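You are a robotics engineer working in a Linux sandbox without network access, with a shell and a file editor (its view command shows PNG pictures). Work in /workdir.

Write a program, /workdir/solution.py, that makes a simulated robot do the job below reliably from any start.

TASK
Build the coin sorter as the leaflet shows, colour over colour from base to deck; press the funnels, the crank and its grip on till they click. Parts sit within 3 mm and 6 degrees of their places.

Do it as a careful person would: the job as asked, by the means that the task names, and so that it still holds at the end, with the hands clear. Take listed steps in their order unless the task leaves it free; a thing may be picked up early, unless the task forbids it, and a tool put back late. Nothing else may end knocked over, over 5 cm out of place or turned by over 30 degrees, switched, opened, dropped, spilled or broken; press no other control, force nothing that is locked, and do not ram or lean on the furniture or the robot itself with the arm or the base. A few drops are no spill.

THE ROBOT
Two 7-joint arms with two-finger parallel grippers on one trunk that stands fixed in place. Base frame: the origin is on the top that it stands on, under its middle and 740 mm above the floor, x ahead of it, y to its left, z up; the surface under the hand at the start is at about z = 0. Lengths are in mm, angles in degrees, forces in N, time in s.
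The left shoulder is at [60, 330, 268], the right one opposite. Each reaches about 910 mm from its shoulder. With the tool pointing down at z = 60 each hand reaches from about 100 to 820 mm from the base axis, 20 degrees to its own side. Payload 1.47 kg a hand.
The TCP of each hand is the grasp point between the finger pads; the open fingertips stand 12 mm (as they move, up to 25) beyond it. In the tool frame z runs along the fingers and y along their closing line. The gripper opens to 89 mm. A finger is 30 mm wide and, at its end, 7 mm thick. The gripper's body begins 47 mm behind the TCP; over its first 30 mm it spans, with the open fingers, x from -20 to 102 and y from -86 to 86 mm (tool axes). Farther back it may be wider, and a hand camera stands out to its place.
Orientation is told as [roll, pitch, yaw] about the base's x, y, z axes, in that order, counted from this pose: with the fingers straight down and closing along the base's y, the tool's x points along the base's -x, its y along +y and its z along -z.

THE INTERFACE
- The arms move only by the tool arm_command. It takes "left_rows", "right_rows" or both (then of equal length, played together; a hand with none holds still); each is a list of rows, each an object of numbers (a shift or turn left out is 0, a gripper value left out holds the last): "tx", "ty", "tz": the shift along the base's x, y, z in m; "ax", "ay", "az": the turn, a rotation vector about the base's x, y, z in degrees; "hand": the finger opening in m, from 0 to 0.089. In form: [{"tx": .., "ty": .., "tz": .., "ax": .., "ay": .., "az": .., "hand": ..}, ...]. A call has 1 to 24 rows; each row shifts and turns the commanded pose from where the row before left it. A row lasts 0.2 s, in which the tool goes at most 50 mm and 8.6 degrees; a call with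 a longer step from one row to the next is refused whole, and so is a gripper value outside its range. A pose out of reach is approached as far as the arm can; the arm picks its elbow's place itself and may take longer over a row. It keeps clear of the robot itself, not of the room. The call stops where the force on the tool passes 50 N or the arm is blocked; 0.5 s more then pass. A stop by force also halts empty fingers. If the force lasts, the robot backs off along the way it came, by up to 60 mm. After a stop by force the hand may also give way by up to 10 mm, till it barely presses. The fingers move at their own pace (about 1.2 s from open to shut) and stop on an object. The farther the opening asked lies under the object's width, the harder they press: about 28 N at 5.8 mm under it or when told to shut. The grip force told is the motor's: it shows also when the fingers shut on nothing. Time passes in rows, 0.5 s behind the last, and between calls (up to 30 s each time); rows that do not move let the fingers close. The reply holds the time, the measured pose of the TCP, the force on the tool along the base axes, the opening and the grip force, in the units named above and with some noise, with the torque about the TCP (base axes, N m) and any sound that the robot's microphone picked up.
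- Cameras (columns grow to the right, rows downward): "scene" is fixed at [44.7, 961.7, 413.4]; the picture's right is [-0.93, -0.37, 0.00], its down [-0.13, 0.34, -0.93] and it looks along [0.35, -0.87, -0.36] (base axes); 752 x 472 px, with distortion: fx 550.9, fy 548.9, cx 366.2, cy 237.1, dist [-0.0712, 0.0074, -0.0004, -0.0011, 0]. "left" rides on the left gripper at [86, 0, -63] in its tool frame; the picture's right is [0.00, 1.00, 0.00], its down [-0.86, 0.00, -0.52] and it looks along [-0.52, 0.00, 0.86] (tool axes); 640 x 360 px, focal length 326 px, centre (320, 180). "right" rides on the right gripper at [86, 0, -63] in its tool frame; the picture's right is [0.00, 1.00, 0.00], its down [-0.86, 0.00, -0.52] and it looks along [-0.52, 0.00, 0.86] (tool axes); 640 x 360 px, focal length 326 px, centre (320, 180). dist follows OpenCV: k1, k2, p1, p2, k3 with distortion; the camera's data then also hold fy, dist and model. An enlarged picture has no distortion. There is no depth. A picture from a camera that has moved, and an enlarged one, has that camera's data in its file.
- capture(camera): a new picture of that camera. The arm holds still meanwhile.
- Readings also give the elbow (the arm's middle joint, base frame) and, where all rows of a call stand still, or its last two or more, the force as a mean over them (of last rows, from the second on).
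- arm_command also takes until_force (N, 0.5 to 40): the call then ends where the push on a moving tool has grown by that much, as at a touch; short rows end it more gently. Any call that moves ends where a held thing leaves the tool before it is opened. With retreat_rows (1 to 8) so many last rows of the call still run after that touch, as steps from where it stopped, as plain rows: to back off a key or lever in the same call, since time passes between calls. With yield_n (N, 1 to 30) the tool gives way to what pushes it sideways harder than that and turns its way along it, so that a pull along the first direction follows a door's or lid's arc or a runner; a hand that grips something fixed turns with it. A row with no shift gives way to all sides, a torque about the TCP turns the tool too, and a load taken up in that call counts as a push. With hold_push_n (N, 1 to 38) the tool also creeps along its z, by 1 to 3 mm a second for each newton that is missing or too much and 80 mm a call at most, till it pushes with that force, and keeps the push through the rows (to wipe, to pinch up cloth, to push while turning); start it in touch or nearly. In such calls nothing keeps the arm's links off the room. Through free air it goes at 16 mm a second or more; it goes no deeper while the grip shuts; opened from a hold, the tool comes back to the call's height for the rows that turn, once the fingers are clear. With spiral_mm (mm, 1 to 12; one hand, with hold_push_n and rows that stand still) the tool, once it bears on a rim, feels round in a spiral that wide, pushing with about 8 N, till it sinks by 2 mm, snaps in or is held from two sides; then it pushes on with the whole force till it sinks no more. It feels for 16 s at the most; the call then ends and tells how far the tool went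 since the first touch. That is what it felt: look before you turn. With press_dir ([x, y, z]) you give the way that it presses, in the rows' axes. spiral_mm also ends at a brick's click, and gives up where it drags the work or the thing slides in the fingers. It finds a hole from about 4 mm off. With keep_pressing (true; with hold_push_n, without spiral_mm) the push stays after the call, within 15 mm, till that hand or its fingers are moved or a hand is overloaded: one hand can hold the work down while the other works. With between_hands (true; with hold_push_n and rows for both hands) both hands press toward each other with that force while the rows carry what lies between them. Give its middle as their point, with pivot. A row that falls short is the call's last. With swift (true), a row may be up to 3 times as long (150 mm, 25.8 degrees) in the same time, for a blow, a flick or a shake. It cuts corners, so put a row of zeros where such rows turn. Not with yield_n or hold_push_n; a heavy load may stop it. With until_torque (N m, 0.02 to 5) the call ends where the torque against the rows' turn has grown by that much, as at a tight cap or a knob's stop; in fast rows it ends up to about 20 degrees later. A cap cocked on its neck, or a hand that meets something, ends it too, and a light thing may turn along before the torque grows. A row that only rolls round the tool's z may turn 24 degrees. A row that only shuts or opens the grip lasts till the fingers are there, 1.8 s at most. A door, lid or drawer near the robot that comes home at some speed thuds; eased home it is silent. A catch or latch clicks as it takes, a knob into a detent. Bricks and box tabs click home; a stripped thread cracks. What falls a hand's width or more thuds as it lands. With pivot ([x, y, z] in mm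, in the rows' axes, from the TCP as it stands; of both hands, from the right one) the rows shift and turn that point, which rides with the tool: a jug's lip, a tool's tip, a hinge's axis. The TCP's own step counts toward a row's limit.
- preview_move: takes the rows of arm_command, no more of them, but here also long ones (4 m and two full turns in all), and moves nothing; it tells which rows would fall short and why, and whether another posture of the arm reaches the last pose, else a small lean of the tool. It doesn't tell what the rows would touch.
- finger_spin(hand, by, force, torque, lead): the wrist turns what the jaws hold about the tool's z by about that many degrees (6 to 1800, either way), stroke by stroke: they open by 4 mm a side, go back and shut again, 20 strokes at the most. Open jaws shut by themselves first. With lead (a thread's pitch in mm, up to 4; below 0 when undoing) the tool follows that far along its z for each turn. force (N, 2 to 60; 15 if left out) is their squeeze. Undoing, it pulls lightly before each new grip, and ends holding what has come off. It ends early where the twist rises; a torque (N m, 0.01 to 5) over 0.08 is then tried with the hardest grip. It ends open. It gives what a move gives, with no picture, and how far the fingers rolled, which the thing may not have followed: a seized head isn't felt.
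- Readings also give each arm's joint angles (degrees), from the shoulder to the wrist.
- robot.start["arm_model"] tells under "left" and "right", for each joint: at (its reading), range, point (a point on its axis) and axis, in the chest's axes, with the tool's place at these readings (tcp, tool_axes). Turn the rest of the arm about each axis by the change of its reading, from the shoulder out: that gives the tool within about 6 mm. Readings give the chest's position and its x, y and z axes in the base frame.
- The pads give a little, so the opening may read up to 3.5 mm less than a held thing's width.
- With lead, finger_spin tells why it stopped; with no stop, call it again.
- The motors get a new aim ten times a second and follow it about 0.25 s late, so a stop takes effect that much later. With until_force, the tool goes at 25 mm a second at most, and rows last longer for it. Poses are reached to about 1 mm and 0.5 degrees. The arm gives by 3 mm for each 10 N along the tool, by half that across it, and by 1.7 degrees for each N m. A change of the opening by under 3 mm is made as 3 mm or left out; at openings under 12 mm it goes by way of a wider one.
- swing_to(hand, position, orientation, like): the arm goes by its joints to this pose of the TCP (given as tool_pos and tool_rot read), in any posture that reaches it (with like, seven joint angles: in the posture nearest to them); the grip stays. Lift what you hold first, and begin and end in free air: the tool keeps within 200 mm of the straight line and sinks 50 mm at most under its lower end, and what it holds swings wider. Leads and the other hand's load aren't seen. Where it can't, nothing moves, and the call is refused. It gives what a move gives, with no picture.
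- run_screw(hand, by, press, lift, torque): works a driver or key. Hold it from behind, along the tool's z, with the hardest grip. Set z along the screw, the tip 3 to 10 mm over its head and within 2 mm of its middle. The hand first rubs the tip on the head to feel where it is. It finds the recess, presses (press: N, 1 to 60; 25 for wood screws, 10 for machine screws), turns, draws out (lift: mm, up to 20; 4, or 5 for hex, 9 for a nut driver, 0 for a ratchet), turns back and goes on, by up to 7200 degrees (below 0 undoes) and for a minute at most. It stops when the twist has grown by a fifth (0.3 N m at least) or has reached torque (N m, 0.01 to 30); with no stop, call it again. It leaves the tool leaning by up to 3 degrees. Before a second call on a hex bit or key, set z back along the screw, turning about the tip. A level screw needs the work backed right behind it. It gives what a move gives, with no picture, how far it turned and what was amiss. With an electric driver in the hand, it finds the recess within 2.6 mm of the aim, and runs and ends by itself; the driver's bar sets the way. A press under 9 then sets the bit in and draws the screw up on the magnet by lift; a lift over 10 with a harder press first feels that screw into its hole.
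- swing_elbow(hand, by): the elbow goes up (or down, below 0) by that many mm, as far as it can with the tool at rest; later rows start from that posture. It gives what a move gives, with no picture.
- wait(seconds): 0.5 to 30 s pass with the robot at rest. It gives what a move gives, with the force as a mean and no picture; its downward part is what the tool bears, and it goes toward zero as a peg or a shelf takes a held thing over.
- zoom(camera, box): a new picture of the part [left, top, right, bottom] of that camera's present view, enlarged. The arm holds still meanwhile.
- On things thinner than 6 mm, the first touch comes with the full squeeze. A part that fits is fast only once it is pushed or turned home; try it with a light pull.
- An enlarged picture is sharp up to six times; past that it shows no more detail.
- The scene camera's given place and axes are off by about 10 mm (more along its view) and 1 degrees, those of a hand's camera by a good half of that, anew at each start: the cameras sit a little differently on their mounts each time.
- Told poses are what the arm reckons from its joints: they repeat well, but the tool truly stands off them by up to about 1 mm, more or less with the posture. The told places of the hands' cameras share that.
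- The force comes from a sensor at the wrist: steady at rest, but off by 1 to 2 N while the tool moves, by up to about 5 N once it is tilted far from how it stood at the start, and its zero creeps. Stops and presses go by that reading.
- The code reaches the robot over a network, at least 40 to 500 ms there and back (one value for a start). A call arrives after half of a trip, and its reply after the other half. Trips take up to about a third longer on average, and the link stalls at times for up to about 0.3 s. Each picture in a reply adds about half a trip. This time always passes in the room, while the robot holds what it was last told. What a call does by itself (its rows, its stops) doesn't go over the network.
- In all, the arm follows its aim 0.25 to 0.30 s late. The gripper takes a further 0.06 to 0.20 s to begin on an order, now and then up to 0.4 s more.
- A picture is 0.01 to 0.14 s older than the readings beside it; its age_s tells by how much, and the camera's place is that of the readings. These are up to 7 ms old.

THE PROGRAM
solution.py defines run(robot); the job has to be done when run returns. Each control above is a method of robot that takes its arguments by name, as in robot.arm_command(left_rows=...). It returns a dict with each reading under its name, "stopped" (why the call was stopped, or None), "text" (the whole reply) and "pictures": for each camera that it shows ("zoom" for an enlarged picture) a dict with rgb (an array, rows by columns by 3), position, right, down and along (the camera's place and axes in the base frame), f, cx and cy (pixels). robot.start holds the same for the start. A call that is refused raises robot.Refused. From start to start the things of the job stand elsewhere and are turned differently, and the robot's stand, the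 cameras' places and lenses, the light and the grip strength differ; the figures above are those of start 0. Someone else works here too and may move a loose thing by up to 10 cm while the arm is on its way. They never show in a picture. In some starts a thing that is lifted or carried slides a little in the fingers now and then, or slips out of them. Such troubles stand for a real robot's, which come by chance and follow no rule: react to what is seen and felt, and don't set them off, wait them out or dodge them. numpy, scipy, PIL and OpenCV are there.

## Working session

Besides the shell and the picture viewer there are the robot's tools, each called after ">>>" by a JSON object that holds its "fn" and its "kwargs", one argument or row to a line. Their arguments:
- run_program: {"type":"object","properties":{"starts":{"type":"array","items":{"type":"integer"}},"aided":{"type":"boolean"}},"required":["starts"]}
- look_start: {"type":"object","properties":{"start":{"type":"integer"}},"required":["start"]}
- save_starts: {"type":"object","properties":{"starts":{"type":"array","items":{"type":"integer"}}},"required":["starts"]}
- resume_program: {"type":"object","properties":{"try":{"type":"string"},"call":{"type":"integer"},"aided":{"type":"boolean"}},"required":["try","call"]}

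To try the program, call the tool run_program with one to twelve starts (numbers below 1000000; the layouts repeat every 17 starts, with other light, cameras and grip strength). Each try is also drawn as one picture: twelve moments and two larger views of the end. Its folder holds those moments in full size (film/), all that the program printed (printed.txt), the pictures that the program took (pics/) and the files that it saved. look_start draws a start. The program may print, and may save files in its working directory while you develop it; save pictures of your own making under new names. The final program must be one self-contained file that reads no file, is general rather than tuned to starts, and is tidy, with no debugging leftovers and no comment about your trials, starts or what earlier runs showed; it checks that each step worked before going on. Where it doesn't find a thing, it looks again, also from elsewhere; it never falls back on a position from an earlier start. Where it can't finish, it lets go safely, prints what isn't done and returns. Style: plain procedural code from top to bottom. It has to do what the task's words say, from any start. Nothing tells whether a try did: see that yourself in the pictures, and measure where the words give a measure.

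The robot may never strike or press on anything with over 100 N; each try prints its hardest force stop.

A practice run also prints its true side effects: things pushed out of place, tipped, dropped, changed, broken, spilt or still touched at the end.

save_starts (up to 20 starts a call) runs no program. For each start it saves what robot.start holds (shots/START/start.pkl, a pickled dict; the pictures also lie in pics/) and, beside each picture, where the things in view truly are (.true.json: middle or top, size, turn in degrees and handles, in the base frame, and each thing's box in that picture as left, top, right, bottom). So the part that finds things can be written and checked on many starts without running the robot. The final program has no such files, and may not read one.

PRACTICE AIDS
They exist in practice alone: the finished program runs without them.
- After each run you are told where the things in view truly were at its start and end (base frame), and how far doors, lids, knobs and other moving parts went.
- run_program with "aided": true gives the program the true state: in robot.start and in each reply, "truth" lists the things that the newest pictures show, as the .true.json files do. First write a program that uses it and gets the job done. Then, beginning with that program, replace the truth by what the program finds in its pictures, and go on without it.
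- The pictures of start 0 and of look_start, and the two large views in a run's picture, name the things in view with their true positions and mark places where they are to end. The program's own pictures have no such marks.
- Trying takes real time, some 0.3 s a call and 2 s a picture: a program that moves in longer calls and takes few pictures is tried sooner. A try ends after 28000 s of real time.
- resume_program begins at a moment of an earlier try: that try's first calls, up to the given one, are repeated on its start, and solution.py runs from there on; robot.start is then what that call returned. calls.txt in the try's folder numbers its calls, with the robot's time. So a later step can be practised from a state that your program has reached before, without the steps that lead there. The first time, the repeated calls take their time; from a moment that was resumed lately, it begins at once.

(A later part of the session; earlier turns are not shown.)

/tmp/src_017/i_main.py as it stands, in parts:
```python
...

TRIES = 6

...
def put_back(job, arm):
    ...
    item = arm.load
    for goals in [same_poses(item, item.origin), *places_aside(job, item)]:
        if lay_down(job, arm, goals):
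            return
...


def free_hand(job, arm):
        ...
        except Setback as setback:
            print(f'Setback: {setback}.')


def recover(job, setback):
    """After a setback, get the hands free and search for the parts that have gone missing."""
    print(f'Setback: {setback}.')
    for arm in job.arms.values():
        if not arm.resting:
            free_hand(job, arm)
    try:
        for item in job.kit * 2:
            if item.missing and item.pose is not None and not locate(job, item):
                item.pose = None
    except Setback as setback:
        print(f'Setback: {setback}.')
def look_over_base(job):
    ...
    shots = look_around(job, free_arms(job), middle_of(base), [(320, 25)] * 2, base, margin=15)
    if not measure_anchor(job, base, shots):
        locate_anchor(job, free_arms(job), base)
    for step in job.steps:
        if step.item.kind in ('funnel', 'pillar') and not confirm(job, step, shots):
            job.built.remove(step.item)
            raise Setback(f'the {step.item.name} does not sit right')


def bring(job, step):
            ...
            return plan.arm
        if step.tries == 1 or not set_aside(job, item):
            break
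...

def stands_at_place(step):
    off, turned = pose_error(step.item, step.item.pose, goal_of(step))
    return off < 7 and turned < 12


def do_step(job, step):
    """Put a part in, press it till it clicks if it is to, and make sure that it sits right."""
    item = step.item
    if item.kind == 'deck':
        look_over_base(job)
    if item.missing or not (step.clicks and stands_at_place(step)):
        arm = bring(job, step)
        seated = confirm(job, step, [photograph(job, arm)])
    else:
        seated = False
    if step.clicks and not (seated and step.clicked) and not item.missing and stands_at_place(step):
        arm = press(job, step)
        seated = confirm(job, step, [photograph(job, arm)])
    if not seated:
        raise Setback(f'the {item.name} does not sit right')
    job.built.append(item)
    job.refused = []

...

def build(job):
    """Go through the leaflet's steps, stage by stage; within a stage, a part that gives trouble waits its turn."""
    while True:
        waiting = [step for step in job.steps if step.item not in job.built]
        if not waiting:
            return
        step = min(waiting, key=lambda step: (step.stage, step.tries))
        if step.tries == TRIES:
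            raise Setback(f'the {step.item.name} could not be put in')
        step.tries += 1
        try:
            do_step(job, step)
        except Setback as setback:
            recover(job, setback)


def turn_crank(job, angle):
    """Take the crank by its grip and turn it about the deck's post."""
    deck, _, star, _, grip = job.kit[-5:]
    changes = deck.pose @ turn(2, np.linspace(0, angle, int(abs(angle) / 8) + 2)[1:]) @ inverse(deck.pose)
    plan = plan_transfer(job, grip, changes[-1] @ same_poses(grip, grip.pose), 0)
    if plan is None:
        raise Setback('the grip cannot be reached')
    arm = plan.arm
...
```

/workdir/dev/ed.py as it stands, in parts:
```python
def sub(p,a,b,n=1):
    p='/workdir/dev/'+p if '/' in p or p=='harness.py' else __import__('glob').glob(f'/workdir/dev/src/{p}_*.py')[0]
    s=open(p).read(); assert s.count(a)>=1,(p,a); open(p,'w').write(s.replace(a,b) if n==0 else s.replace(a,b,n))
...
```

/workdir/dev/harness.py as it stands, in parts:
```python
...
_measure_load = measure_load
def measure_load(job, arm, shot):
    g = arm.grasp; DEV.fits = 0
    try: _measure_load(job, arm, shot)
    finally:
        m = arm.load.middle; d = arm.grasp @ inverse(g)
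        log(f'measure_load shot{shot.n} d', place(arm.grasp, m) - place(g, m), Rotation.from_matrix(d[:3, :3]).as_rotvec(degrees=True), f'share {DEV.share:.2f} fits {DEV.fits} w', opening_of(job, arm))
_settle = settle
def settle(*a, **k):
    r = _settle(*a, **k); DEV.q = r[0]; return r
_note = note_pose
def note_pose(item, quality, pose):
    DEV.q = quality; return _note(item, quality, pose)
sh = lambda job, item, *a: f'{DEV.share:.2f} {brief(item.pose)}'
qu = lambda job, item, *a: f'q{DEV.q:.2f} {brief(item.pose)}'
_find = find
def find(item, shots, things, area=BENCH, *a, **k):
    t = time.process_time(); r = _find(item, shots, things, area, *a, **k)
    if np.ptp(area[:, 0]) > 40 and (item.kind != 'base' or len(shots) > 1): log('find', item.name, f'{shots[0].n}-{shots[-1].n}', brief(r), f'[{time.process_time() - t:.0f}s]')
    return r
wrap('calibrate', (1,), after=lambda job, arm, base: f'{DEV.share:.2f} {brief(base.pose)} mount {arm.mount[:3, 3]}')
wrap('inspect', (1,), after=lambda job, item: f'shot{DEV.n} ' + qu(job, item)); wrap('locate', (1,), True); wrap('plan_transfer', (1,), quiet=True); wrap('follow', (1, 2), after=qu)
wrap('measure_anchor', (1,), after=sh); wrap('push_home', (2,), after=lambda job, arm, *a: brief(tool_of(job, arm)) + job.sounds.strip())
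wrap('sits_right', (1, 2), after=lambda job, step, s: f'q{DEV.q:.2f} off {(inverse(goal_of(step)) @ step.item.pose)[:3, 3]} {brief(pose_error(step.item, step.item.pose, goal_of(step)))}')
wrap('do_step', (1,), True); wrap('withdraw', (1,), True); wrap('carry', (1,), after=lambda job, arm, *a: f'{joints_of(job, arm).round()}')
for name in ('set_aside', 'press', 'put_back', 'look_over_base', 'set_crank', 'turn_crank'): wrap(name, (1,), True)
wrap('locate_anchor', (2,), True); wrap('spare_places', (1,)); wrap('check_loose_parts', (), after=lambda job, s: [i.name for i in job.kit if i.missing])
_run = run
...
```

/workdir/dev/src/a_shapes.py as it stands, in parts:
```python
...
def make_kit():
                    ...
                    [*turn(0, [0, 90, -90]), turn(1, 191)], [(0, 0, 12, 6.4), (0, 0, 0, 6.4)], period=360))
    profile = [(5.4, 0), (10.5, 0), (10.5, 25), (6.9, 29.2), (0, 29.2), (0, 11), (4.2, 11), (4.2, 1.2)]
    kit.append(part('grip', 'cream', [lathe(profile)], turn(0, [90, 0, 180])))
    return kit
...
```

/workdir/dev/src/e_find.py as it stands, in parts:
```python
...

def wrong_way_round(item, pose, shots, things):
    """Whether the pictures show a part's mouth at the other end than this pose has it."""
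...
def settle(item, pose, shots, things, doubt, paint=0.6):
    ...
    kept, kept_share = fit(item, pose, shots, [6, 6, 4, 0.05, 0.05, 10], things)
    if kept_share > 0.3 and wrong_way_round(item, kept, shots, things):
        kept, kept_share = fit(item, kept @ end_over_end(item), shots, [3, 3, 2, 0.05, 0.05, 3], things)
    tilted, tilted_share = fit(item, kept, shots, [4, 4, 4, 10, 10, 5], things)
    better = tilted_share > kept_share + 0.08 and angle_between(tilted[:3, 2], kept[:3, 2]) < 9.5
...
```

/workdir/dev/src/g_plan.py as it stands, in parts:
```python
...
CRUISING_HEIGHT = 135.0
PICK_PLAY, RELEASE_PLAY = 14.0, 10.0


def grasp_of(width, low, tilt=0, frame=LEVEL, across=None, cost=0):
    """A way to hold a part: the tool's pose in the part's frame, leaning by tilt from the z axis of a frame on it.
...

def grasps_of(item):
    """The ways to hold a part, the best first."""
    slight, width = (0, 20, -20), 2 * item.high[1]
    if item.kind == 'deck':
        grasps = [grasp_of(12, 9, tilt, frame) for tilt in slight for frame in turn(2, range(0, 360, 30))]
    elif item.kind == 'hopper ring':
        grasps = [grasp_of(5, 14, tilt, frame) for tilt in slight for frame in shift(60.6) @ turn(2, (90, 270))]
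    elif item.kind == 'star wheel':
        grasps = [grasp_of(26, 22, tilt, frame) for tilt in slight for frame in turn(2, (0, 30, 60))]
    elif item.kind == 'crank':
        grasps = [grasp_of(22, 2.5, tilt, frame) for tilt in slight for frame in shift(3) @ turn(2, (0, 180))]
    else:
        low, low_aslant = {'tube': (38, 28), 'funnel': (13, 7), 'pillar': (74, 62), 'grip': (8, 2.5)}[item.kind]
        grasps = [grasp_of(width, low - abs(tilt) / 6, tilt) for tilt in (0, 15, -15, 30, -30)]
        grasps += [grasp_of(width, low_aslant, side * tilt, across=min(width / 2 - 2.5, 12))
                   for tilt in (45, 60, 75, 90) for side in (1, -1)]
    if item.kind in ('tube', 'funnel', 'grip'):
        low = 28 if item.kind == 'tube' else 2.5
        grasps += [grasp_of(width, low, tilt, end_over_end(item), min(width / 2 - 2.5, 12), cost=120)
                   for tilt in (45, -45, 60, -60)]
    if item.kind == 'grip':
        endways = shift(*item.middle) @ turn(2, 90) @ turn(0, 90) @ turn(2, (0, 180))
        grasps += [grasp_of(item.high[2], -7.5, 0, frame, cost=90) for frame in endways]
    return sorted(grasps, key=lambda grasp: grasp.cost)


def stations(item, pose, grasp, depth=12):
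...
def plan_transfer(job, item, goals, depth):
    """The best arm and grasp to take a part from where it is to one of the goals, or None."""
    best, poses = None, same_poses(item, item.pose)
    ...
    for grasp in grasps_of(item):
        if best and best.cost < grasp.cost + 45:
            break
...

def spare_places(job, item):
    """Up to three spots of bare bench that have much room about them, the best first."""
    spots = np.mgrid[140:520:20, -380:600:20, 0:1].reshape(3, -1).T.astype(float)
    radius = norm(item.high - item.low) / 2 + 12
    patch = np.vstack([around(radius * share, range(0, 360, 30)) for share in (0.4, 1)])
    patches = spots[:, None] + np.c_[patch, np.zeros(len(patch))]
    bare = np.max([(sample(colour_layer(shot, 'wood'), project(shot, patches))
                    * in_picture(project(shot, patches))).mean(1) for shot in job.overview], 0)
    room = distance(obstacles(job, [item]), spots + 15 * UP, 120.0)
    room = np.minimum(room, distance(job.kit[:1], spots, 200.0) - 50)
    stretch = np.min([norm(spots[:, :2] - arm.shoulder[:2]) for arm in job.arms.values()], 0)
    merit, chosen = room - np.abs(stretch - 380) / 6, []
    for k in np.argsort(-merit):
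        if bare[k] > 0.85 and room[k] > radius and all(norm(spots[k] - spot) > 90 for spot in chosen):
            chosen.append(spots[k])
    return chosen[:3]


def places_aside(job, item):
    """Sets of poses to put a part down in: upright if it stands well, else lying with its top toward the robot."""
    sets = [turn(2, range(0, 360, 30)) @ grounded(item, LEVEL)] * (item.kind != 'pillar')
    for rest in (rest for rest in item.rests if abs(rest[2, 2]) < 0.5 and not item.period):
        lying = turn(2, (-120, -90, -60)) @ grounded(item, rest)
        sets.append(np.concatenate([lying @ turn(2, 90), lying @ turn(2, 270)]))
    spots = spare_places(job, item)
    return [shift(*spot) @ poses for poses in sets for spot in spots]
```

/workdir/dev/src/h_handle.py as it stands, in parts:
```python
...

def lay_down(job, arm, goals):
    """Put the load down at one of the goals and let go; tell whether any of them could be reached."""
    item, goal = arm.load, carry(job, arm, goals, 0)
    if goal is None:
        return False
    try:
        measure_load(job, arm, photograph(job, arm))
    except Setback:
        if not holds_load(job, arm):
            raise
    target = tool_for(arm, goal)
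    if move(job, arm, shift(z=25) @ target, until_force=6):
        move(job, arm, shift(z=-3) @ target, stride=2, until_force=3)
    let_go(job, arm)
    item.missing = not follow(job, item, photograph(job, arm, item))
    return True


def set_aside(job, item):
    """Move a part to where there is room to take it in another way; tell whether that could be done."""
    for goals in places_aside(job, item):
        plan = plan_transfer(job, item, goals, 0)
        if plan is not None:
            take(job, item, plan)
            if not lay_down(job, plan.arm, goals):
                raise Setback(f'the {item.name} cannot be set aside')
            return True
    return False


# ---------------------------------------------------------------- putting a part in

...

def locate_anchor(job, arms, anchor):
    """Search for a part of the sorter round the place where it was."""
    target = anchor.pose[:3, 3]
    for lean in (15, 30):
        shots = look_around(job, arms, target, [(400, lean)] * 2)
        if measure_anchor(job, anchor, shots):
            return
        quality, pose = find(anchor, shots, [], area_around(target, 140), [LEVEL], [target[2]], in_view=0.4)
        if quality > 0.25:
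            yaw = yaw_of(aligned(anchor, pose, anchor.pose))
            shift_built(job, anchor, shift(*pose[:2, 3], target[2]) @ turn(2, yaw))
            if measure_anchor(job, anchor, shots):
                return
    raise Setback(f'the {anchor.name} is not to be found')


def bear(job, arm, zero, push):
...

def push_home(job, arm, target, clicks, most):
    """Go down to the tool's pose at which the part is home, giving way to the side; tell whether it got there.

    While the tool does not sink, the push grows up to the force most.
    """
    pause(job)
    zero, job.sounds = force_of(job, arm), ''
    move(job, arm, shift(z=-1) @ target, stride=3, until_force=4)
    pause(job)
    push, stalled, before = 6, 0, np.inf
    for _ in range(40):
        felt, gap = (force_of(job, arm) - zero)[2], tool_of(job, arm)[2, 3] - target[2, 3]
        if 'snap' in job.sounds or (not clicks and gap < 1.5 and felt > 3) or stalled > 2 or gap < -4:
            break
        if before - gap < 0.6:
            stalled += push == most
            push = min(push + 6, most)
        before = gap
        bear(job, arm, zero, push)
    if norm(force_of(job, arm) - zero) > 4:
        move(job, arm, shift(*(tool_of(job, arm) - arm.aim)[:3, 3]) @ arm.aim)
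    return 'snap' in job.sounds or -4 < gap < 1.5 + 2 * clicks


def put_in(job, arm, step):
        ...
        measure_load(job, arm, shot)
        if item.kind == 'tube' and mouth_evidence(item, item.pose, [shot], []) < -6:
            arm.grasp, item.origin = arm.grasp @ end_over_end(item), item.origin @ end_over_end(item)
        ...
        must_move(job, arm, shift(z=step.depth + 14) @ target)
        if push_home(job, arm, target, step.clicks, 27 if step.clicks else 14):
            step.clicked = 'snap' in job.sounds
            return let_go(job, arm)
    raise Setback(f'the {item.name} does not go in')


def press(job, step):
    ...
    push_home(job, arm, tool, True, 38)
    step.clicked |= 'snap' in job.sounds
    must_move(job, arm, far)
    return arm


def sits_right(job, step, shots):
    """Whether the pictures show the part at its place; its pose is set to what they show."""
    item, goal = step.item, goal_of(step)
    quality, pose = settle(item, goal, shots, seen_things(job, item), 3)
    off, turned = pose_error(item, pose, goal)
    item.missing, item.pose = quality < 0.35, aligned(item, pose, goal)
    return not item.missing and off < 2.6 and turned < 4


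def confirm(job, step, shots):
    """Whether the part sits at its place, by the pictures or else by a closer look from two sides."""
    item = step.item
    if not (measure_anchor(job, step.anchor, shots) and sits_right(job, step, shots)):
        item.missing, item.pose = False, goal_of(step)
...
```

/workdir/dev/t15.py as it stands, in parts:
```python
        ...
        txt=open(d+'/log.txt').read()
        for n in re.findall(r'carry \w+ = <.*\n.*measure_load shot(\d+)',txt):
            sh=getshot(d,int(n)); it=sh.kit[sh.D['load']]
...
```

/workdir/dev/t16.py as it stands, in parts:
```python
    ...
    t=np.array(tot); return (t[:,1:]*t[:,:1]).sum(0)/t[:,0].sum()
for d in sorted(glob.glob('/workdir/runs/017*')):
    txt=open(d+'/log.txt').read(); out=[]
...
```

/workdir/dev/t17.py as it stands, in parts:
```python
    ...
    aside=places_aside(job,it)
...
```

View /tmp/v.png

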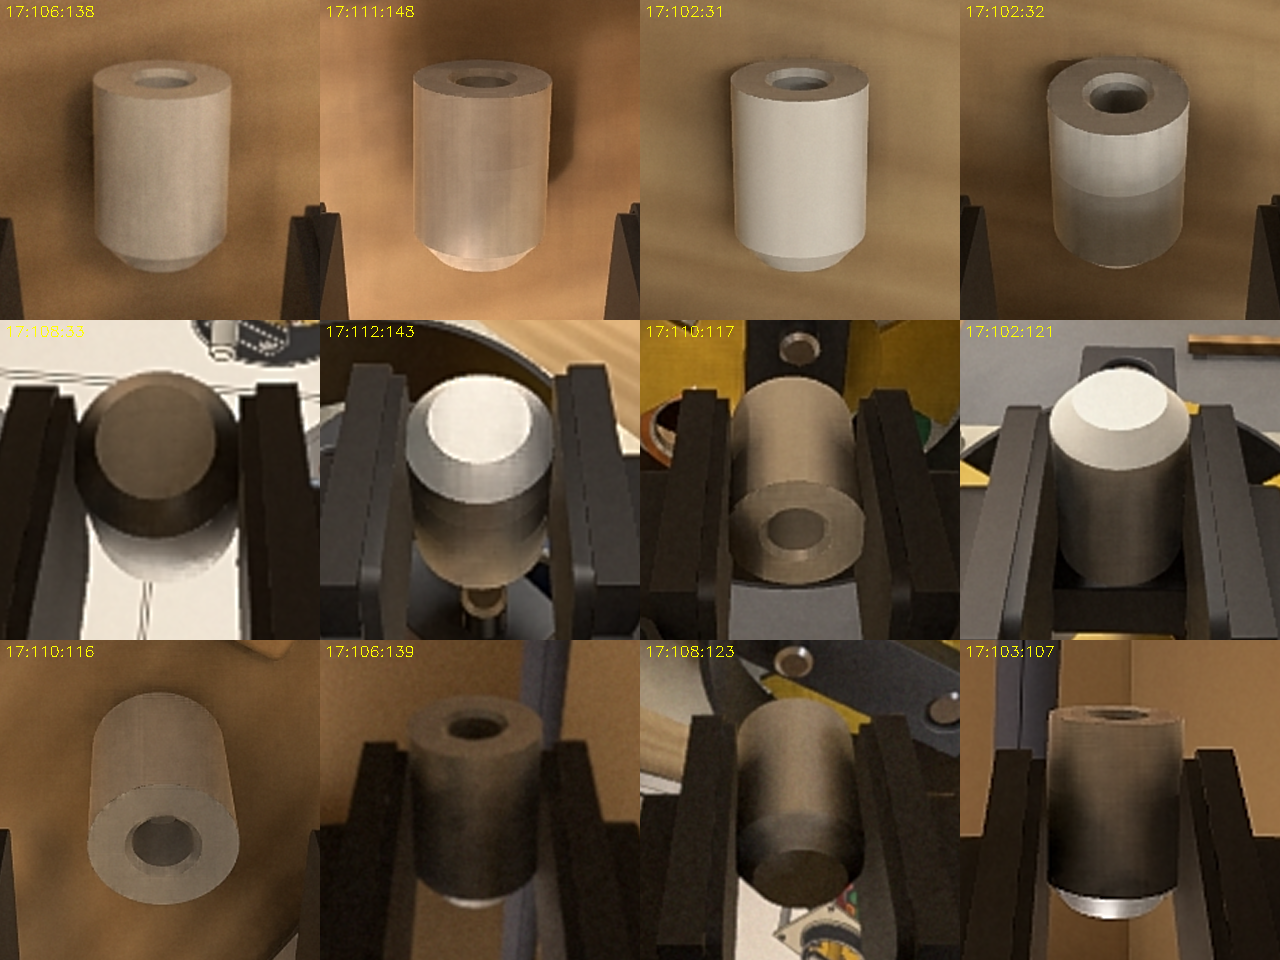

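```bash
cd /workdir/dev; python - <<'E'
from ed import *
sub('a','''    profile = [(5.4, 0), (10.5, 0), (10.5, 25), (6.9, 29.2), (0, 29.2), (0, 11), (4.2, 11), (4.2, 1.2)]
    kit.append(part('grip', 'cream', [lathe(profile)], turn(0, [90, 0, 180])))''','''    profile = [(4.5, 0), (10.5, 0), (10.5, 25), (6.9, 29.2), (0, 29.2), (0, 11), (4.5, 11)]
    kit.append(part('grip', 'cream', [lathe(profile)], turn(0, [90, 0, 180]), [(0, 0, 29.2, 6.9)]))''')
E
cat > t13.py <<'E'
from rs import *
import re
def ev(item,pose,shots,things):
    tot=0
    for shot in shots:
        for z,r,f in ((0,4.5,-1),(29.2,6.9,1)):
            out=np.c_[around(1,range(0,360,15)),np.zeros(24)]; P=r*out+z*UP
            if f*unit(camera_of(shot)[:3,3]-place(pose,z*UP))@pose[:3,2]<.2: continue
            px,al=picture_lines(shot,pose,P,np.cross(UP,out)); ok=unhidden(shot,place(pose,P),things)
            if not ok.any(): continue
            w=.7/(norm(camera_of(shot)[:3,3]-pose[:3,3])/shot.focal)
            tot+=(2*np.isfinite(edges_near(shot,px,al,np.clip(w,1,4)))[ok]-1).sum()
    return tot
for d in sorted(glob.glob('/workdir/runs/01[567]*')):
    txt=open(d+'/log.txt').read(); out=[]
    L=[(n,[int(a)]) for n,a in re.findall(r'follow (grip) shot(\d+)',txt)]+[(n,[int(a)-1,int(a)]) for n,a in re.findall(r'inspect (grip) = True shot(\d+)',txt)]+[(n,[int(a)]) for n,a in re.findall(r'sits_right (grip) \(shot(\d+)[,)]',txt)]
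    L=sorted(L,key=lambda x:x[1])[:9]
    for n,ns in L:
        S=[getshot(d,k) for k in ns]; it=named(S[0],n)
        if it.pose is None: continue
        T=others(S[0],it); p=fit(it,it.pose,S,[6,6,3,.05,.05,8],T,widths=(14,10,6))[0]; p,q=fit(it,p,S,[6,6,4,.05,.05,10],T)
        p2,q2=fit(it,p@end_over_end(it),S,[3,3,2,.05,.05,3],T)
        out.append(f"{ns[0]}{'U' if p[2,2]>.9 else 'I' if p[2,2]<-.9 else 'L'}:{q*100:.0f}/{q2*100:.0f}({ev(it,p,S,T)}/{ev(it,p2,S,T)})")
    for a in re.findall(r'measure_load shot(\d+)',txt):
        s=getshot(d,int(a)); it=s.kit[s.D['load']]
        if it.kind=='grip' and len(out)<14:
            p,q=fit(it,it.pose,[s],[2,2,2,3,3,3],widths=(10,7,5,3,2,1.5)); p2,q2=fit(it,p@end_over_end(it),[s],[3,3,2,.05,.05,3]); out.append(f"H{a}:{q*100:.0f}/{q2*100:.0f}({ev(it,p,[s],[])}/{ev(it,p2,[s],[])})")
    if out: print(d[-12:],' '.join(out))
E
OMP_NUM_THREADS=1 python t13.py
```

```text
s/015_start0 19L:76/66(16/-2) 21L:78/59(20/-6)
s/015_start3 21U:24/21(-30/-48) 97L:78/45(14/-12)
s/015_start4 21L:46/35(4/-8) 110L:76/52(0/0)
s/015_start6 21L:71/44(10/-24)
s/016_start1 27L:71/55(20/0)
s/016_start2 33L:65/32(0/0) 114L:95/62(22/-10) 115L:88/65(20/-20) 117U:78/71(6/-14) H116:93/45(24/-24)
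s/016_start4 27L:36/28(-8/4)
s/016_start5 27L:68/47(14/-4)
s/016_start6 27L:76/45(14/-22) 29L:89/63(20/-12) 30L:76/58(24/-16)
017_start102 29L:72/50(18/-24) 31L:71/55(20/-18) 32L:78/59(20/-14) 34L:74/54(22/-14) 107L:92/57(20/-10) 108L:94/64(22/-24) 111L:81/50(14/-20) 113L:76/59(22/-14) 114L:69/60(20/-10) H33:72/49(24/-6) H115:75/47(24/-6) H121:53/83(-24/18) H125:29/0(-18/-20) H129:50/70(-18/12)
017_start103 29L:63/50(24/-2) 105L:87/41(0/0) 106L:81/51(0/0) 108U:83/89(0/0) 109U:81/72(12/-10) H107:82/25(0/0)
017_start106 43L:44/35(-4/-8) 137L:76/50(0/0) 138L:80/54(20/-12) 140U:87/84(0/1) 141U:83/75(8/-8) H139:75/33(22/-14)
017_start107 29L:79/58(22/-2)
017_start108 29L:80/44(18/-24) 31L:96/62(22/-12) 32L:89/66(22/-18) 34L:93/62(22/-10) 35L:95/62(22/-10) 36L:77/59(24/-20) 38U:92/76(10/-20) 121U:91/73(14/-18) 122U:91/74(20/-8) H33:81/43(20/-24) H37:98/43(24/-24) H123:89/41(16/-12)
017_start109 31L:82/52(18/-12)
017_start110 35I:51/47(40/-16) 115U:78/81(-10/24) 116U:75/76(-2/24) 125U:74/81(-10/24) 126U:77/81(-10/24) 127U:79/74(-4/24) 136U:74/85(-12/24) 137U:77/84(-10/24) 138U:80/81(0/24) H117:68/56(6/24) H118:53/54(2/24) H119:72/53(6/14) H120:68/53(6/22) H121:74/53(6/18)
017_start111 29L:82/50(34/-28) 147L:78/28(0/0) 148L:76/52(18/-12) 150U:94/97(0/0) 151U:85/78(6/-14) H149:79/35(16/-18)
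017_start112 55L:88/59(18/-16) 141L:91/66(18/-24) 142L:85/67(20/-10) 144U:91/75(12/-16) 145U:62/53(8/-8) H143:89/61(18/-6)
017_start113 31L:66/50(18/-16) 33L:34/33(-18/-12) 34L:0/0(-20/-22) 37L:64/45(16/-18)
```

```bash
cd /workdir/dev; cat > t18.py <<'E'
from rs import *
import re
def ev(item,pose,shots,things):
    tot=0
    for shot in shots:
        for z,r,f in ((64,item.high[0]-3.1,1),):
            out=np.c_[around(1,range(0,360,15)),np.zeros(24)]; P=r*out+z*UP
            if f*unit(camera_of(shot)[:3,3]-place(pose,z*UP))@pose[:3,2]<.2: continue
            px,al=picture_lines(shot,pose,P,np.cross(UP,out)); ok=unhidden(shot,place(pose,P),things)
            if not ok.any(): continue
            w=.7/(norm(camera_of(shot)[:3,3]-pose[:3,3])/shot.focal)
            tot+=(2*np.isfinite(edges_near(shot,px,al,np.clip(w,1,4)))[ok]-1).sum()
    return tot
for d in sorted(glob.glob('/workdir/runs/017*'))+['/workdir/runs/016_start5']:
    txt=open(d+'/log.txt').read(); out=[]
    L=[(n,[int(a)]) for n,a in re.findall(r'follow (\w+ tube) shot(\d+)',txt)]+[(n,[int(a)-1,int(a)]) for n,a in re.findall(r'inspect (\w+ tube) = True shot(\d+)',txt)]
    L+=[(None,[int(a)]) for a in re.findall(r'measure_load shot(\d+)',txt)]
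    for n,ns in L:
        S=[getshot(d,k) for k in ns]; it=named(S[0],n) if n else S[0].kit[S[0].D['load']]
        if it.pose is None or it.kind!='tube': continue
        T=others(S[0],it); p=fit(it,it.pose,S,[6,6,3,.05,.05,8],T,widths=(14,10,6))[0]; p,q=fit(it,p,S,[6,6,4,.05,.05,10],T)
        p2,q2=fit(it,p@end_over_end(it),S,[3,3,2,.05,.05,3],T)
        a,b=ev(it,p,S,T),ev(it,p2,S,T); c,e=mouth_evidence(it,p,S,T),mouth_evidence(it,p@end_over_end(it),S,T)
        if q>.3 and (a-b<10 or c-e<10): out.append(f"{'' if n else 'H'}{ns[0]}{'U' if p[2,2]>.9 else 'I' if p[2,2]<-.9 else 'L'}:{q*100:.0f}({a}/{b})[{c:.0f}/{e:.0f}]")
    if out: print(d[-12:],len(L),' '.join(out))
E
OMP_NUM_THREADS=1 python t18.py
```

```text
017_start107 48 68L:86(0/0)[0/0] 99I:56(0/-16)[0/3] 100I:87(0/24)[0/24] 93L:34(-10/-4)[-8/1] H69U:93(0/0)[0/0]
017_start111 49 H57U:86(12/0)[10/0]
017_start113 37 53L:96(0/0)[0/0] 54L:83(0/0)[0/0] 56L:91(0/0)[0/0] H55L:96(0/0)[0/0]
s/016_start5 23 29L:67(-22/0)[-18/0] 30L:57(-24/0)[-24/0] H31U:51(-24/0)[-24/0]
```

```bash
cd /workdir/dev; cat > /tmp/e2.py <<'E'
import sys; sys.path.insert(0,'/workdir/dev')
from ed import *
putdef('e','mouth_evidence','''
def end_evidence(item, pose, shots, things):
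    """How many more points are found than missed of the circles that tell the ends of a tube or the grip apart."""
    ends = [(64, item.high[0] - 3.1, 1)] if item.kind == 'tube' else [(0, 4.5, -1), (29.2, 6.9, 1)]
    out, total = np.c_[around(1, range(0, 360, 15)), np.zeros(24)], 0
    for shot in shots:
        sight = place(inverse(pose), camera_of(shot)[:3, 3])
        for height, radius, facing in ends:
            if facing * unit(sight - height * UP)[2] > 0.2:
                points = radius * out + height * UP
                offsets = edges_near(shot, *picture_lines(shot, pose, points, np.cross(UP, out)),
                                     np.clip(0.7 * shot.focal / norm(sight), 1, 4))
                total += np.where(np.isfinite(offsets), 1, -1)[unhidden(shot, place(pose, points), things)].sum()
    return total
''')
putdef('e','wrong_way_round','''
def other_way_round(item, pose, shots, things=()):
    """The fit of a tube or the grip with its ends swapped, if the pictures speak for that; else None."""
    if item.kind in ('tube', 'grip'):
        other, share = fit(item, pose @ end_over_end(item), shots, [3, 3, 2, 0.05, 0.05, 3], things)
        if end_evidence(item, other, shots, things) > end_evidence(item, pose, shots, things) + 10:
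            return other, share
    return None
''')
sub('e','''    if kept_share > 0.3 and wrong_way_round(item, kept, shots, things):
        kept, kept_share = fit(item, kept @ end_over_end(item), shots, [3, 3, 2, 0.05, 0.05, 3], things)
''','''    if kept_share > 0.3:
        kept, kept_share = other_way_round(item, kept, shots, things) or (kept, kept_share)
''')
# --- planning
sub('g','PICK_PLAY, RELEASE_PLAY = 14.0, 10.0\n','''PICK_PLAY, RELEASE_PLAY = 14.0, 10.0
# Grasps that cost this much serve only to set a part aside or to turn it over.
MAKESHIFT = 150
''')
putdef('g','grasps_of','''
def grasps_of(item):
    """The ways to hold a part, the best first."""
    slight, aslant, width = (0, 20, -20), (45, -45, 60, -60, 75, -75, 90, -90), 2 * item.high[1]
    if item.kind == 'deck':
        grasps = [grasp_of(12, 9, tilt, frame) for tilt in slight for frame in turn(2, range(0, 360, 30))]
    elif item.kind == 'hopper ring':
        grasps = [grasp_of(5, 14, tilt, frame) for tilt in slight for frame in shift(60.6) @ turn(2, (90, 270))]
    elif item.kind == 'star wheel':
        grasps = [grasp_of(26, 22, tilt, frame) for tilt in slight for frame in turn(2, (0, 30, 60))]
    elif item.kind == 'crank':
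        grasps = [grasp_of(22, 2.5, tilt, frame) for tilt in slight for frame in shift(3) @ turn(2, (0, 180))]
        faces = shift(22, 0, 6) @ np.concatenate([turn(2, (90, 270)), turn(0, 180) @ turn(2, (90, 270))])
        grasps += [grasp_of(66, -4, tilt, frame, 9, MAKESHIFT) for tilt in aslant[:4] for frame in faces]
    else:
        low, low_aslant, low_inverted = {'tube': (38, 28, 22), 'funnel': (13, 7, 2.5), 'pillar': (74, 62, 40),
                                         'grip': (8, 2.5, 0)}[item.kind]
        across = min(width / 2 - 2.5, 12)
        grasps = [grasp_of(width, low - abs(tilt) / 6, tilt) for tilt in (0, 15, -15, 30, -30)]
        grasps += [grasp_of(width, low_aslant, tilt, across=across) for tilt in aslant]
        grasps += [grasp_of(width, low_inverted, tilt, end_over_end(item), across, MAKESHIFT) for tilt in aslant]
    if item.kind == 'grip':
        endways = shift(*item.middle) @ turn(2, 90) @ turn(0, 90) @ turn(2, (0, 180))
        grasps += [grasp_of(item.high[2], -7.5, 0, frame, cost=MAKESHIFT) for frame in endways]
    return sorted(grasps, key=lambda grasp: grasp.cost)
''')
sub('g','''    """The best arm and grasp to take a part from where it is to one of the goals, or None."""''',
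'''    """The best arm and grasp to take a part to one of the goals, which lie that deep in other parts; or None."""''')
sub('g','''        if best and best.cost < grasp.cost + 45:''','''        if (best and best.cost < grasp.cost + 45) or (depth and grasp.cost >= MAKESHIFT):''')
putdef('g','spare_places','''
def spare_places(job, item):
    """For each arm, up to three spots of bare bench that have much room about them; the best come first."""
    spots = np.mgrid[140:520:20, -380:600:20, 0:1].reshape(3, -1).T.astype(float)
    radius = norm(item.high - item.low) / 2 + 12
    patch = np.vstack([around(radius * share, range(0, 360, 30)) for share in (0.4, 1)])
    patches = spots[:, None] + np.c_[patch, np.zeros(len(patch))]
    bare = np.max([(sample(colour_layer(shot, 'wood'), project(shot, patches))
                    * in_picture(project(shot, patches))).mean(1) for shot in job.overview], 0)
    room = distance(obstacles(job, [item]), spots + 15 * UP, 120.0)
    room = np.minimum(room, distance(job.kit[:1], spots, 200.0) - 50)
    found = []
    for arm in job.arms.values():
        stretch = norm(spots[:, :2] - arm.shoulder[:2])
        merit, chosen = room - np.abs(stretch - 380) / 6, []
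        for k in sorted(np.flatnonzero((bare > 0.85) & (room > radius) & (stretch < 560)), key=lambda k: -merit[k]):
            if len(chosen) < 3 and all(norm(spots[k] - spot) > 70 for _, spot in chosen):
                chosen.append((merit[k], spots[k]))
        found += chosen
    return [spot for _, spot in sorted(found, key=first, reverse=True)]
''')
putdef('g','places_aside','''
def places_aside(job, item):
    """Sets of poses to put a part down in: upright if it stands well, else lying with its top toward the robot."""
    sets = [turn(2, range(0, 360, 30)) @ grounded(item, LEVEL)] * (item.kind != 'pillar')
    for rest in (rest for rest in item.rests if abs(rest[2, 2]) < 0.5):
        lying = turn(2, (-120, -90, -60)) @ grounded(item, rest)
        sets.append(lying if item.period else np.concatenate([lying @ turn(2, 90), lying @ turn(2, 270)]))
    spots = spare_places(job, item)
    return [shift(*spot) @ poses for poses in sets for spot in spots]
''')
# --- handling
putdef('h','measure_load','''
def measure_load(job, arm, shot):
    """Correct by a picture how the part sits in the fingers; it may have slid down or swung."""
    item, closing = arm.load, shot.tool[:3, 1]
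    if not holds_load(job, arm):
        raise Setback(f'the {item.name} has slipped out')
    aside = unit(np.cross(closing, UP))
    axes, pivot = np.c_[aside, closing, np.cross(aside, closing)], place(inverse(item.pose) @ shot.tool, 12 * UP)
    # Slide, swing, slack, and by how much better the fit must be than that of the part at rest in the fingers.
    cases = [(0, 0, [0.3, 0.4, 0.3, 0.5, 0.5, 1.5], 0)]
    cases += [(slide, 0, [0.4, 0.4, 2, 0.5, 0.5, 1.5], 0.05) for slide in range(2, 21, 3)]
    cases += [(slide, swing, [2, 0.4, 2, 0.7, 3, 1.5], 0.15) for slide in (0, 6) for swing in (0, 8, -8, 18, -18)]
    best = 0.22, None
    for slide, swing, slack, handicap in cases:
        if best[0] + handicap < 0.85:
            guess = varied(item.pose, np.r_[-slide * UP, swing * closing], pivot)
            pose, share = fit(item, guess, [shot], slack, axes=axes, widths=(10, 7, 5, 3, 2, 1.5))
            best = max(best, (share - handicap, pose), key=first)
    if best[1] is None:
        raise Setback(f'the {item.name} cannot be made out in the fingers')
    item.pose = best[1]
    arm.grasp = inverse(shot.tool) @ item.pose
''')
putdef('h','lay_down','''
def lay_down(job, arm, goals):
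    """Put the load down at one of the goals and let go; tell whether that could be done."""
    item, goal = arm.load, carry(job, arm, goals, 0)
    if goal is None:
        return False
    try:
        measure_load(job, arm, photograph(job, arm))
    except Setback:
        if not holds_load(job, arm):
            raise
    above, target = arm.aim, tool_for(arm, goal)
    if move(job, arm, shift(z=25) @ target, until_force=6):
        move(job, arm, shift(z=-3) @ target, stride=2, until_force=3)
    if tool_of(job, arm)[2, 3] > target[2, 3] + 8 and holds_load(job, arm):
        must_move(job, arm, above, stride=10)
        return False
    let_go(job, arm)
    item.missing = not follow(job, item, photograph(job, arm, item))
    return True
''')
putdef('h','set_aside','''
def set_aside(job, item):
    """Move a part to where there is room to take it in another way; tell whether a way was found."""
    places = places_aside(job, item)
    for number, goals in enumerate(places):
        plan = plan_transfer(job, item, goals, 0)
        if plan is not None:
            take(job, item, plan)
            if not any(lay_down(job, plan.arm, goals) for goals in places[number:]):
                raise Setback(f'the {item.name} cannot be set aside')
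            return True
    return False
''')
putdef('h','measure_anchor','''
def measure_anchor(job, anchor, shots, guess=None):
    """Correct by pictures where a part of the sorter is, and tell whether it is about where it was, or at the guess."""
    things = seen_things(job, anchor) + [arm.load for arm in job.arms.values() if arm.load is not None]
    pose, share = fit(anchor, anchor.pose if guess is None else guess, shots, [3, 3, 0.4, 0.03, 0.03, 3], things,
                      widths=(8, 5, 3, 2, 1.5))
    if share > 0.45:
        shift_built(job, anchor, pose)
    return share > 0.45
''')
putdef('h','locate_anchor','''
def locate_anchor(job, arms, anchor):
    """Search for a part of the sorter round the place where it was; those on the deck's post can only have turned."""
    on_post, origin = anchor.kind in ('star wheel', 'crank'), anchor.pose[:3, 3]
    reach = 40 if on_post else 140
    for lean in (15, 30):
        shots = look_around(job, arms, origin, [(260 + reach, lean)] * 2, anchor, reach)
        if measure_anchor(job, anchor, shots):
            return
        quality, pose = find(anchor, shots, [], area_around(origin, reach), [LEVEL], origin[2:], in_view=0.4)
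        if quality > 0.25 and not (on_post and norm(pose[:3, 3] - origin) > 8):
            guess = shift(*pose[:2, 3], origin[2]) @ turn(2, yaw_of(aligned(anchor, pose, anchor.pose)))
            if measure_anchor(job, anchor, shots, guess):
                return
    raise Setback(f'the {anchor.name} is not to be found')
''')
putdef('h','push_home','''
def push_home(job, arm, target, clicks, most):
    """Go down to the tool's pose at which the part is home, giving way to the side; tell by how much it stays above.

    While the tool does not sink, the push grows up to the force most.
    """
    pause(job)
    zero, job.sounds = force_of(job, arm), ''
    move(job, arm, shift(z=-1) @ target, stride=3, until_force=4)
    pause(job)
    push, stalled, before = 6, 0, np.inf
    for _ in range(40):
        felt, gap = (force_of(job, arm) - zero)[2], tool_of(job, arm)[2, 3] - target[2, 3]
        if 'snap' in job.sounds or (not clicks and gap < 1.5 and felt > 3) or stalled > 2 or gap < -4:
            break
        if before - gap < 0.6:
            stalled += push == most
            push = min(push + 6, most)
        before = gap
        bear(job, arm, zero, push)
    if norm(force_of(job, arm) - zero) > 4:
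        move(job, arm, shift(*(tool_of(job, arm) - arm.aim)[:3, 3]) @ arm.aim)
    return gap
''')
sub('h','''        if item.kind == 'tube' and mouth_evidence(item, item.pose, [shot], []) < -6:''','''        if other_way_round(item, item.pose, [shot]):''')
sub('h','''        if push_home(job, arm, target, step.clicks, 27 if step.clicks else 14):
            step.clicked = 'snap' in job.sounds
            return let_go(job, arm)
''','''        gap = push_home(job, arm, target, step.clicks, 27 if step.clicks else 14)
        step.clicked = step.clicks and 'snap' in job.sounds
        if step.clicked or -4 < gap < min(0.45 * step.depth, 4.5):
            return let_go(job, arm)
''')
sub('h',"    step.clicked |= 'snap' in job.sounds\n    must_move(job, arm, far)\n    return arm\n","    step.clicked = 'snap' in job.sounds\n    must_move(job, arm, far)\n    return arm\n")
putdef('h','sits_right','''
def sits_right(job, step, shots):
    """Whether the pictures show the part at its place; its pose is set to what they show there."""
    item, goal, things = step.item, goal_of(step), seen_things(job, step.item)
    quality, pose = settle(item, goal, shots, things, 3)
    for rise in (step.depth / 2, step.depth) if quality < 0.65 else ():
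        raised_quality, raised = settle(item, shift(z=rise) @ goal, shots, things, 3)
        if raised_quality > quality + 0.08:
            quality, pose = raised_quality, raised
    off, turned = pose_error(item, pose, goal)
    item.missing, item.pose = quality < FOUND, aligned(item, pose, goal)
    return not item.missing and off < 2.6 and turned < 4
''')
putdef('h','confirm','''
def confirm(job, step, shots=()):
    """Whether the part sits at its place, by the pictures or else by a closer look from two sides."""
    item = step.item
    if not (shots and measure_anchor(job, step.anchor, shots) and sits_right(job, step, shots)):
        item.missing, item.pose = False, goal_of(step)
        shots = look_around(job, free_arms(job), middle_of(item), [(240, 30)] * 2, item, margin=50)
        measure_anchor(job, step.anchor, shots)
        if not sits_right(job, step, shots):
            return False
    item.pose = goal_of(step)
    return True
''')
# --- main
sub('i','TRIES = 6','TRIES = 8')
sub('i','def recover(job, setback):','''def fell_into_place(job, step):
    """Whether a part that went missing over its place stands in or on it."""
    item, last = step.item, step.item.pose
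    if step.anchor in job.built and norm((last - goal_of(step))[:2, 3]) < 40:
        confirm(job, step)
        if item.missing:
            item.pose = last
    return not item.missing


def recover(job, setback):''')
sub('i','''        for item in job.kit * 2:
            if item.missing and item.pose is not None and not locate(job, item):
                item.pose = None
''','''        for step in job.steps * 2:
            item = step.item
            if item.missing and item.pose is not None and not (fell_into_place(job, step) or locate(job, item)):
                item.pose = None
''')
putdef('i','stands_at_place','''
def stands_at_place(step):
    if step.item.missing:
        return False
    off, turned = pose_error(step.item, step.item.pose, goal_of(step))
    return off < 7 and turned < 12
''')
putdef('i','do_step','''
def do_step(job, step):
    """Put a part in and make sure that it has clicked if it is to, or else that it sits right."""
    item = step.item
    if item.kind == 'deck':
        look_over_base(job)
    seated = stands_at_place(step) and confirm(job, step)
    if not (seated or (step.clicks and stands_at_place(step))):
        arm = bring(job, step)
        seated = step.clicked or confirm(job, step, [photograph(job, arm)])
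    if step.clicks and not step.clicked and stands_at_place(step):
        arm = press(job, step)
        seated = step.clicked or (step.tries > 2 and confirm(job, step, [photograph(job, arm)]))
    if not seated:
        raise Setback(f'the {item.name} does not sit right')
    count_as_built(job, step)
''')
sub('i','def do_step(job, step):','''def count_as_built(job, step):
    step.item.missing, step.item.pose = False, goal_of(step)
    job.built.append(step.item)
    job.refused = []


def do_step(job, step):''')
sub('i','''    print(f'Setback: {setback}.')
    for arm in job.arms.values():
        if not arm.resting:
            free_hand(job, arm)
    try:''','''    print(f'Setback: {setback}.')
    for arm in job.arms.values():
        if not arm.resting:
            free_hand(job, arm)
    for step in job.steps:
        if step.clicked and step.item not in job.built:
            count_as_built(job, step)
    try:''')
sub('i','''        if step.item.kind in ('funnel', 'pillar') and not confirm(job, step, shots):
            job.built.remove(step.item)
''','''        if step.item.kind in ('funnel', 'pillar') and not confirm(job, step, shots):
            job.built.remove(step.item)
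            step.clicked = False
''')
putdef('i','build','''
def build(job):
    """Go through the leaflet's steps, stage by stage.

    Within a stage, a part that has fallen on the base comes first, and one that gives other trouble waits its turn.
    """
    def turn_of(step):
        fallen = not step.item.missing and distance(job.kit[:1], middle_of(step.item) * (1, 1, 0), 20.0) < 5
        return step.stage, step.tries - 2 * fallen

    while True:
        waiting = [step for step in job.steps if step.item not in job.built]
        if not waiting:
            return
        step = min(waiting, key=turn_of)
        if step.tries == TRIES:
            raise Setback(f'the {step.item.name} could not be put in')
        step.tries += 1
        try:
            do_step(job, step)
        except Setback as setback:
            recover(job, setback)
''')
E
python /tmp/e2.py; grep -n "def count_as_built" -B3 -A30 src/i_main.py | head -60
```

```text
104-    return off < 7 and turned < 12
105-
106-
107:def count_as_built(job, step):
108-    step.item.missing, step.item.pose = False, goal_of(step)
109-    job.built.append(step.item)
110-    job.refused = []
111-
112-
113-def do_step(job, step):
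114-    """Put a part in and make sure that it has clicked if it is to, or else that it sits right."""
115-    item = step.item
116-    if item.kind == 'deck':
117-        look_over_base(job)
118-    seated = stands_at_place(step) and confirm(job, step)
119-    if not (seated or (step.clicks and stands_at_place(step))):
120-        arm = bring(job, step)
121-        seated = step.clicked or confirm(job, step, [photograph(job, arm)])
122-    if step.clicks and not step.clicked and stands_at_place(step):
123-        arm = press(job, step)
124-        seated = step.clicked or (step.tries > 2 and confirm(job, step, [photograph(job, arm)]))
125-    if not seated:
126-        raise Setback(f'the {item.name} does not sit right')
127-    count_as_built(job, step)
128-
129-
130-def make_room_ahead(job):
131-    """Set aside the parts near the base that the growing sorter would make hard to reach."""
132-    for step in (step for step in job.steps if step.anchor is not job.kit[0]):
133-        item = step.item
134-        for _ in range(3):
135-            try:
136-                if not item.missing and distance(job.kit[:1], middle_of(item), 150.0) < 150:
137-                    plan = plan_ahead(job, step)
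```

```bash
cd /workdir/dev; cat > /tmp/e3.py <<'E'
import sys; sys.path.insert(0,'/workdir/dev')
from ed import *
sub('i','''    for step in job.steps:
        if step.clicked and step.item not in job.built:
            count_as_built(job, step)
''','')
sub('h',"    step.clicked = 'snap' in job.sounds\n    must_move(job, arm, far)","    step.clicked |= 'snap' in job.sounds\n    must_move(job, arm, far)")
sub('h',"step.clicked = step.clicks and 'snap' in job.sounds","step.clicked |= step.clicks and 'snap' in job.sounds")
putdef('i','count_as_built','')
putdef('i','look_over_base','''
def look_over_base(job, kinds):
    """Measure the base anew; the parts of these kinds that do not sit right on it count as not built."""
    base = job.kit[0]
    shots = look_around(job, free_arms(job), middle_of(base), [(320, 25)] * 2, base, margin=15)
    if not measure_anchor(job, base, shots):
        locate_anchor(job, free_arms(job), base)
    for step in job.steps:
        if step.item.kind in kinds and not confirm(job, step, shots):
            job.built.remove(step.item)
            raise Setback(f'the {step.item.name} does not sit right')
''')
putdef('i','do_step','''
def do_step(job, step):
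    """Put a part in and make sure that it has clicked if it is to, or else that it sits right."""
    if step.item.kind == 'deck':
        look_over_base(job, ('funnel', 'pillar') if step.tries < 4 else ())
    seated = stands_at_place(step) and confirm(job, step)
    if not (seated or (step.clicks and stands_at_place(step))):
        arm = bring(job, step)
        seated = step.clicked or confirm(job, step, [photograph(job, arm)])
    if step.clicks and not (seated and step.clicked) and stands_at_place(step):
        arm = press(job, step)
        seated = step.clicked or (step.tries > 2 and confirm(job, step, [photograph(job, arm)]))
    if not seated:
        raise Setback(f'the {step.item.name} does not sit right')
''')
sub('i','''        try:
            do_step(job, step)
        except Setback as setback:
            recover(job, setback)
''','''        try:
            do_step(job, step)
            count_as_built(job, step)
        except Setback as setback:
            if step.clicked:
                count_as_built(job, step)
            recover(job, setback)
''')
sub('i','def build(job):','''def count_as_built(job, step):
    step.item.missing, step.item.pose = False, goal_of(step)
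    job.built.append(step.item)
    job.refused = []


def build(job):''')
sub('harness.py',"wrap('locate_anchor', (2,), True)","wrap('fell_into_place', (1,), True); wrap('locate_anchor', (2,), True)")
sub('harness.py',"""    finally:
        m =""","""    finally:
        DEV.share = fit(arm.load, arm.load.pose, [shot], [.01] * 6, widths=(2, 1.5))[1]
        m =""")
E
python /tmp/e3.py; cat > t17.py <<'E'
from rs import *
job=offjob(17,109,40)
def show(p): return p and (round(p.cost),p.arm.name,(p.pose@p.grasp)[:3,2].round(1),p.width)
def trial(job,it,depth=0):
    step=next(s for s in job.steps if s.item is it); t=time.time()
    p=plan_ahead(job,step); print('  '*depth,it.name,middle_of(it).round(),it.pose[:3,2].round(1),'direct',show(p),f'{time.time()-t:.0f}s')
    if p or depth>2: return
    for k,goals in enumerate(places_aside(job,it)):
        p=plan_transfer(job,it,goals,0)
        if p:
            w=best_way(job,p.arm,it,goals,p.grasp,p.width,0); print('  '*depth,' aside',k,show(p),f'{time.time()-t:.0f}s'); old=it.pose
            note_pose(it,1,w[1]); trial(job,it,depth+1); it.pose=old; return
    print('  '*depth,' NO ASIDE',f'{time.time()-t:.0f}s')
if __name__=='__main__':
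  for name in ('green tube','red tube'): trial(job,next(p for p in job.kit if p.name==name))
  cr=job.kit[-2]; m=middle_of(cr)
  for rest in cr.rests[1:]:
    cr.pose=shift(*m[:2],8)@turn(2,30)@grounded(cr,rest); trial(job,cr)
  job=offjob(17,110,40); trial(job,job.kit[-1])
E
OMP_NUM_THREADS=1 python t17.py
```

```text
 green tube [ 485. -303.   15.] [ 1.  -0.1  0. ] direct None 0s
  aside 3 (141, 'right', array([-0.3,  0. , -1. ]), np.float64(24.9)) 2s
   green tube [160. 100.  32.] [0. 0. 1.] direct (59, 'left', array([ 0., -0., -1.]), np.float64(24.9)) 5s
 red tube [ 502. -203.   13.] [ 1.  -0.1 -0. ] direct None 0s
  aside 6 (330, 'left', array([-0.,  0., -1.]), np.float64(26.06)) 2s
   red tube [300. 580.  13.] [-0.9  0.5  0. ] direct (153, 'left', array([ 0.6, -0.4, -0.7]), np.float64(26.06)) 1s
 crank [407. 225.  19.] [ 0.5 -0.9  0. ] direct None 0s
  aside 0 (268, 'left', array([-0.3,  0.4, -0.9]), 66) 1s
   crank [300. 580.  11.] [0. 0. 1.] direct (75, 'left', array([-0., -0., -1.]), 22) 0s
 crank [407. 225.  19.] [-0.5  0.9  0. ] direct None 0s
  aside 0 (371, 'left', array([ 0.3, -0.4, -0.9]), 66) 1s
   crank [300. 580.  11.] [0. 0. 1.] direct (75, 'left', array([-0.2, -0.3, -0.9]), 22) 0s
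 crank [407. 225.  15.] [-0.2 -0.1 -1. ] direct None 0s
  NO ASIDE 2s
 grip [519. 248.  20.] [ 0. -0.  1.] direct (51, 'left', array([-0.,  0., -1.]), np.float64(21.0)) 1s
```

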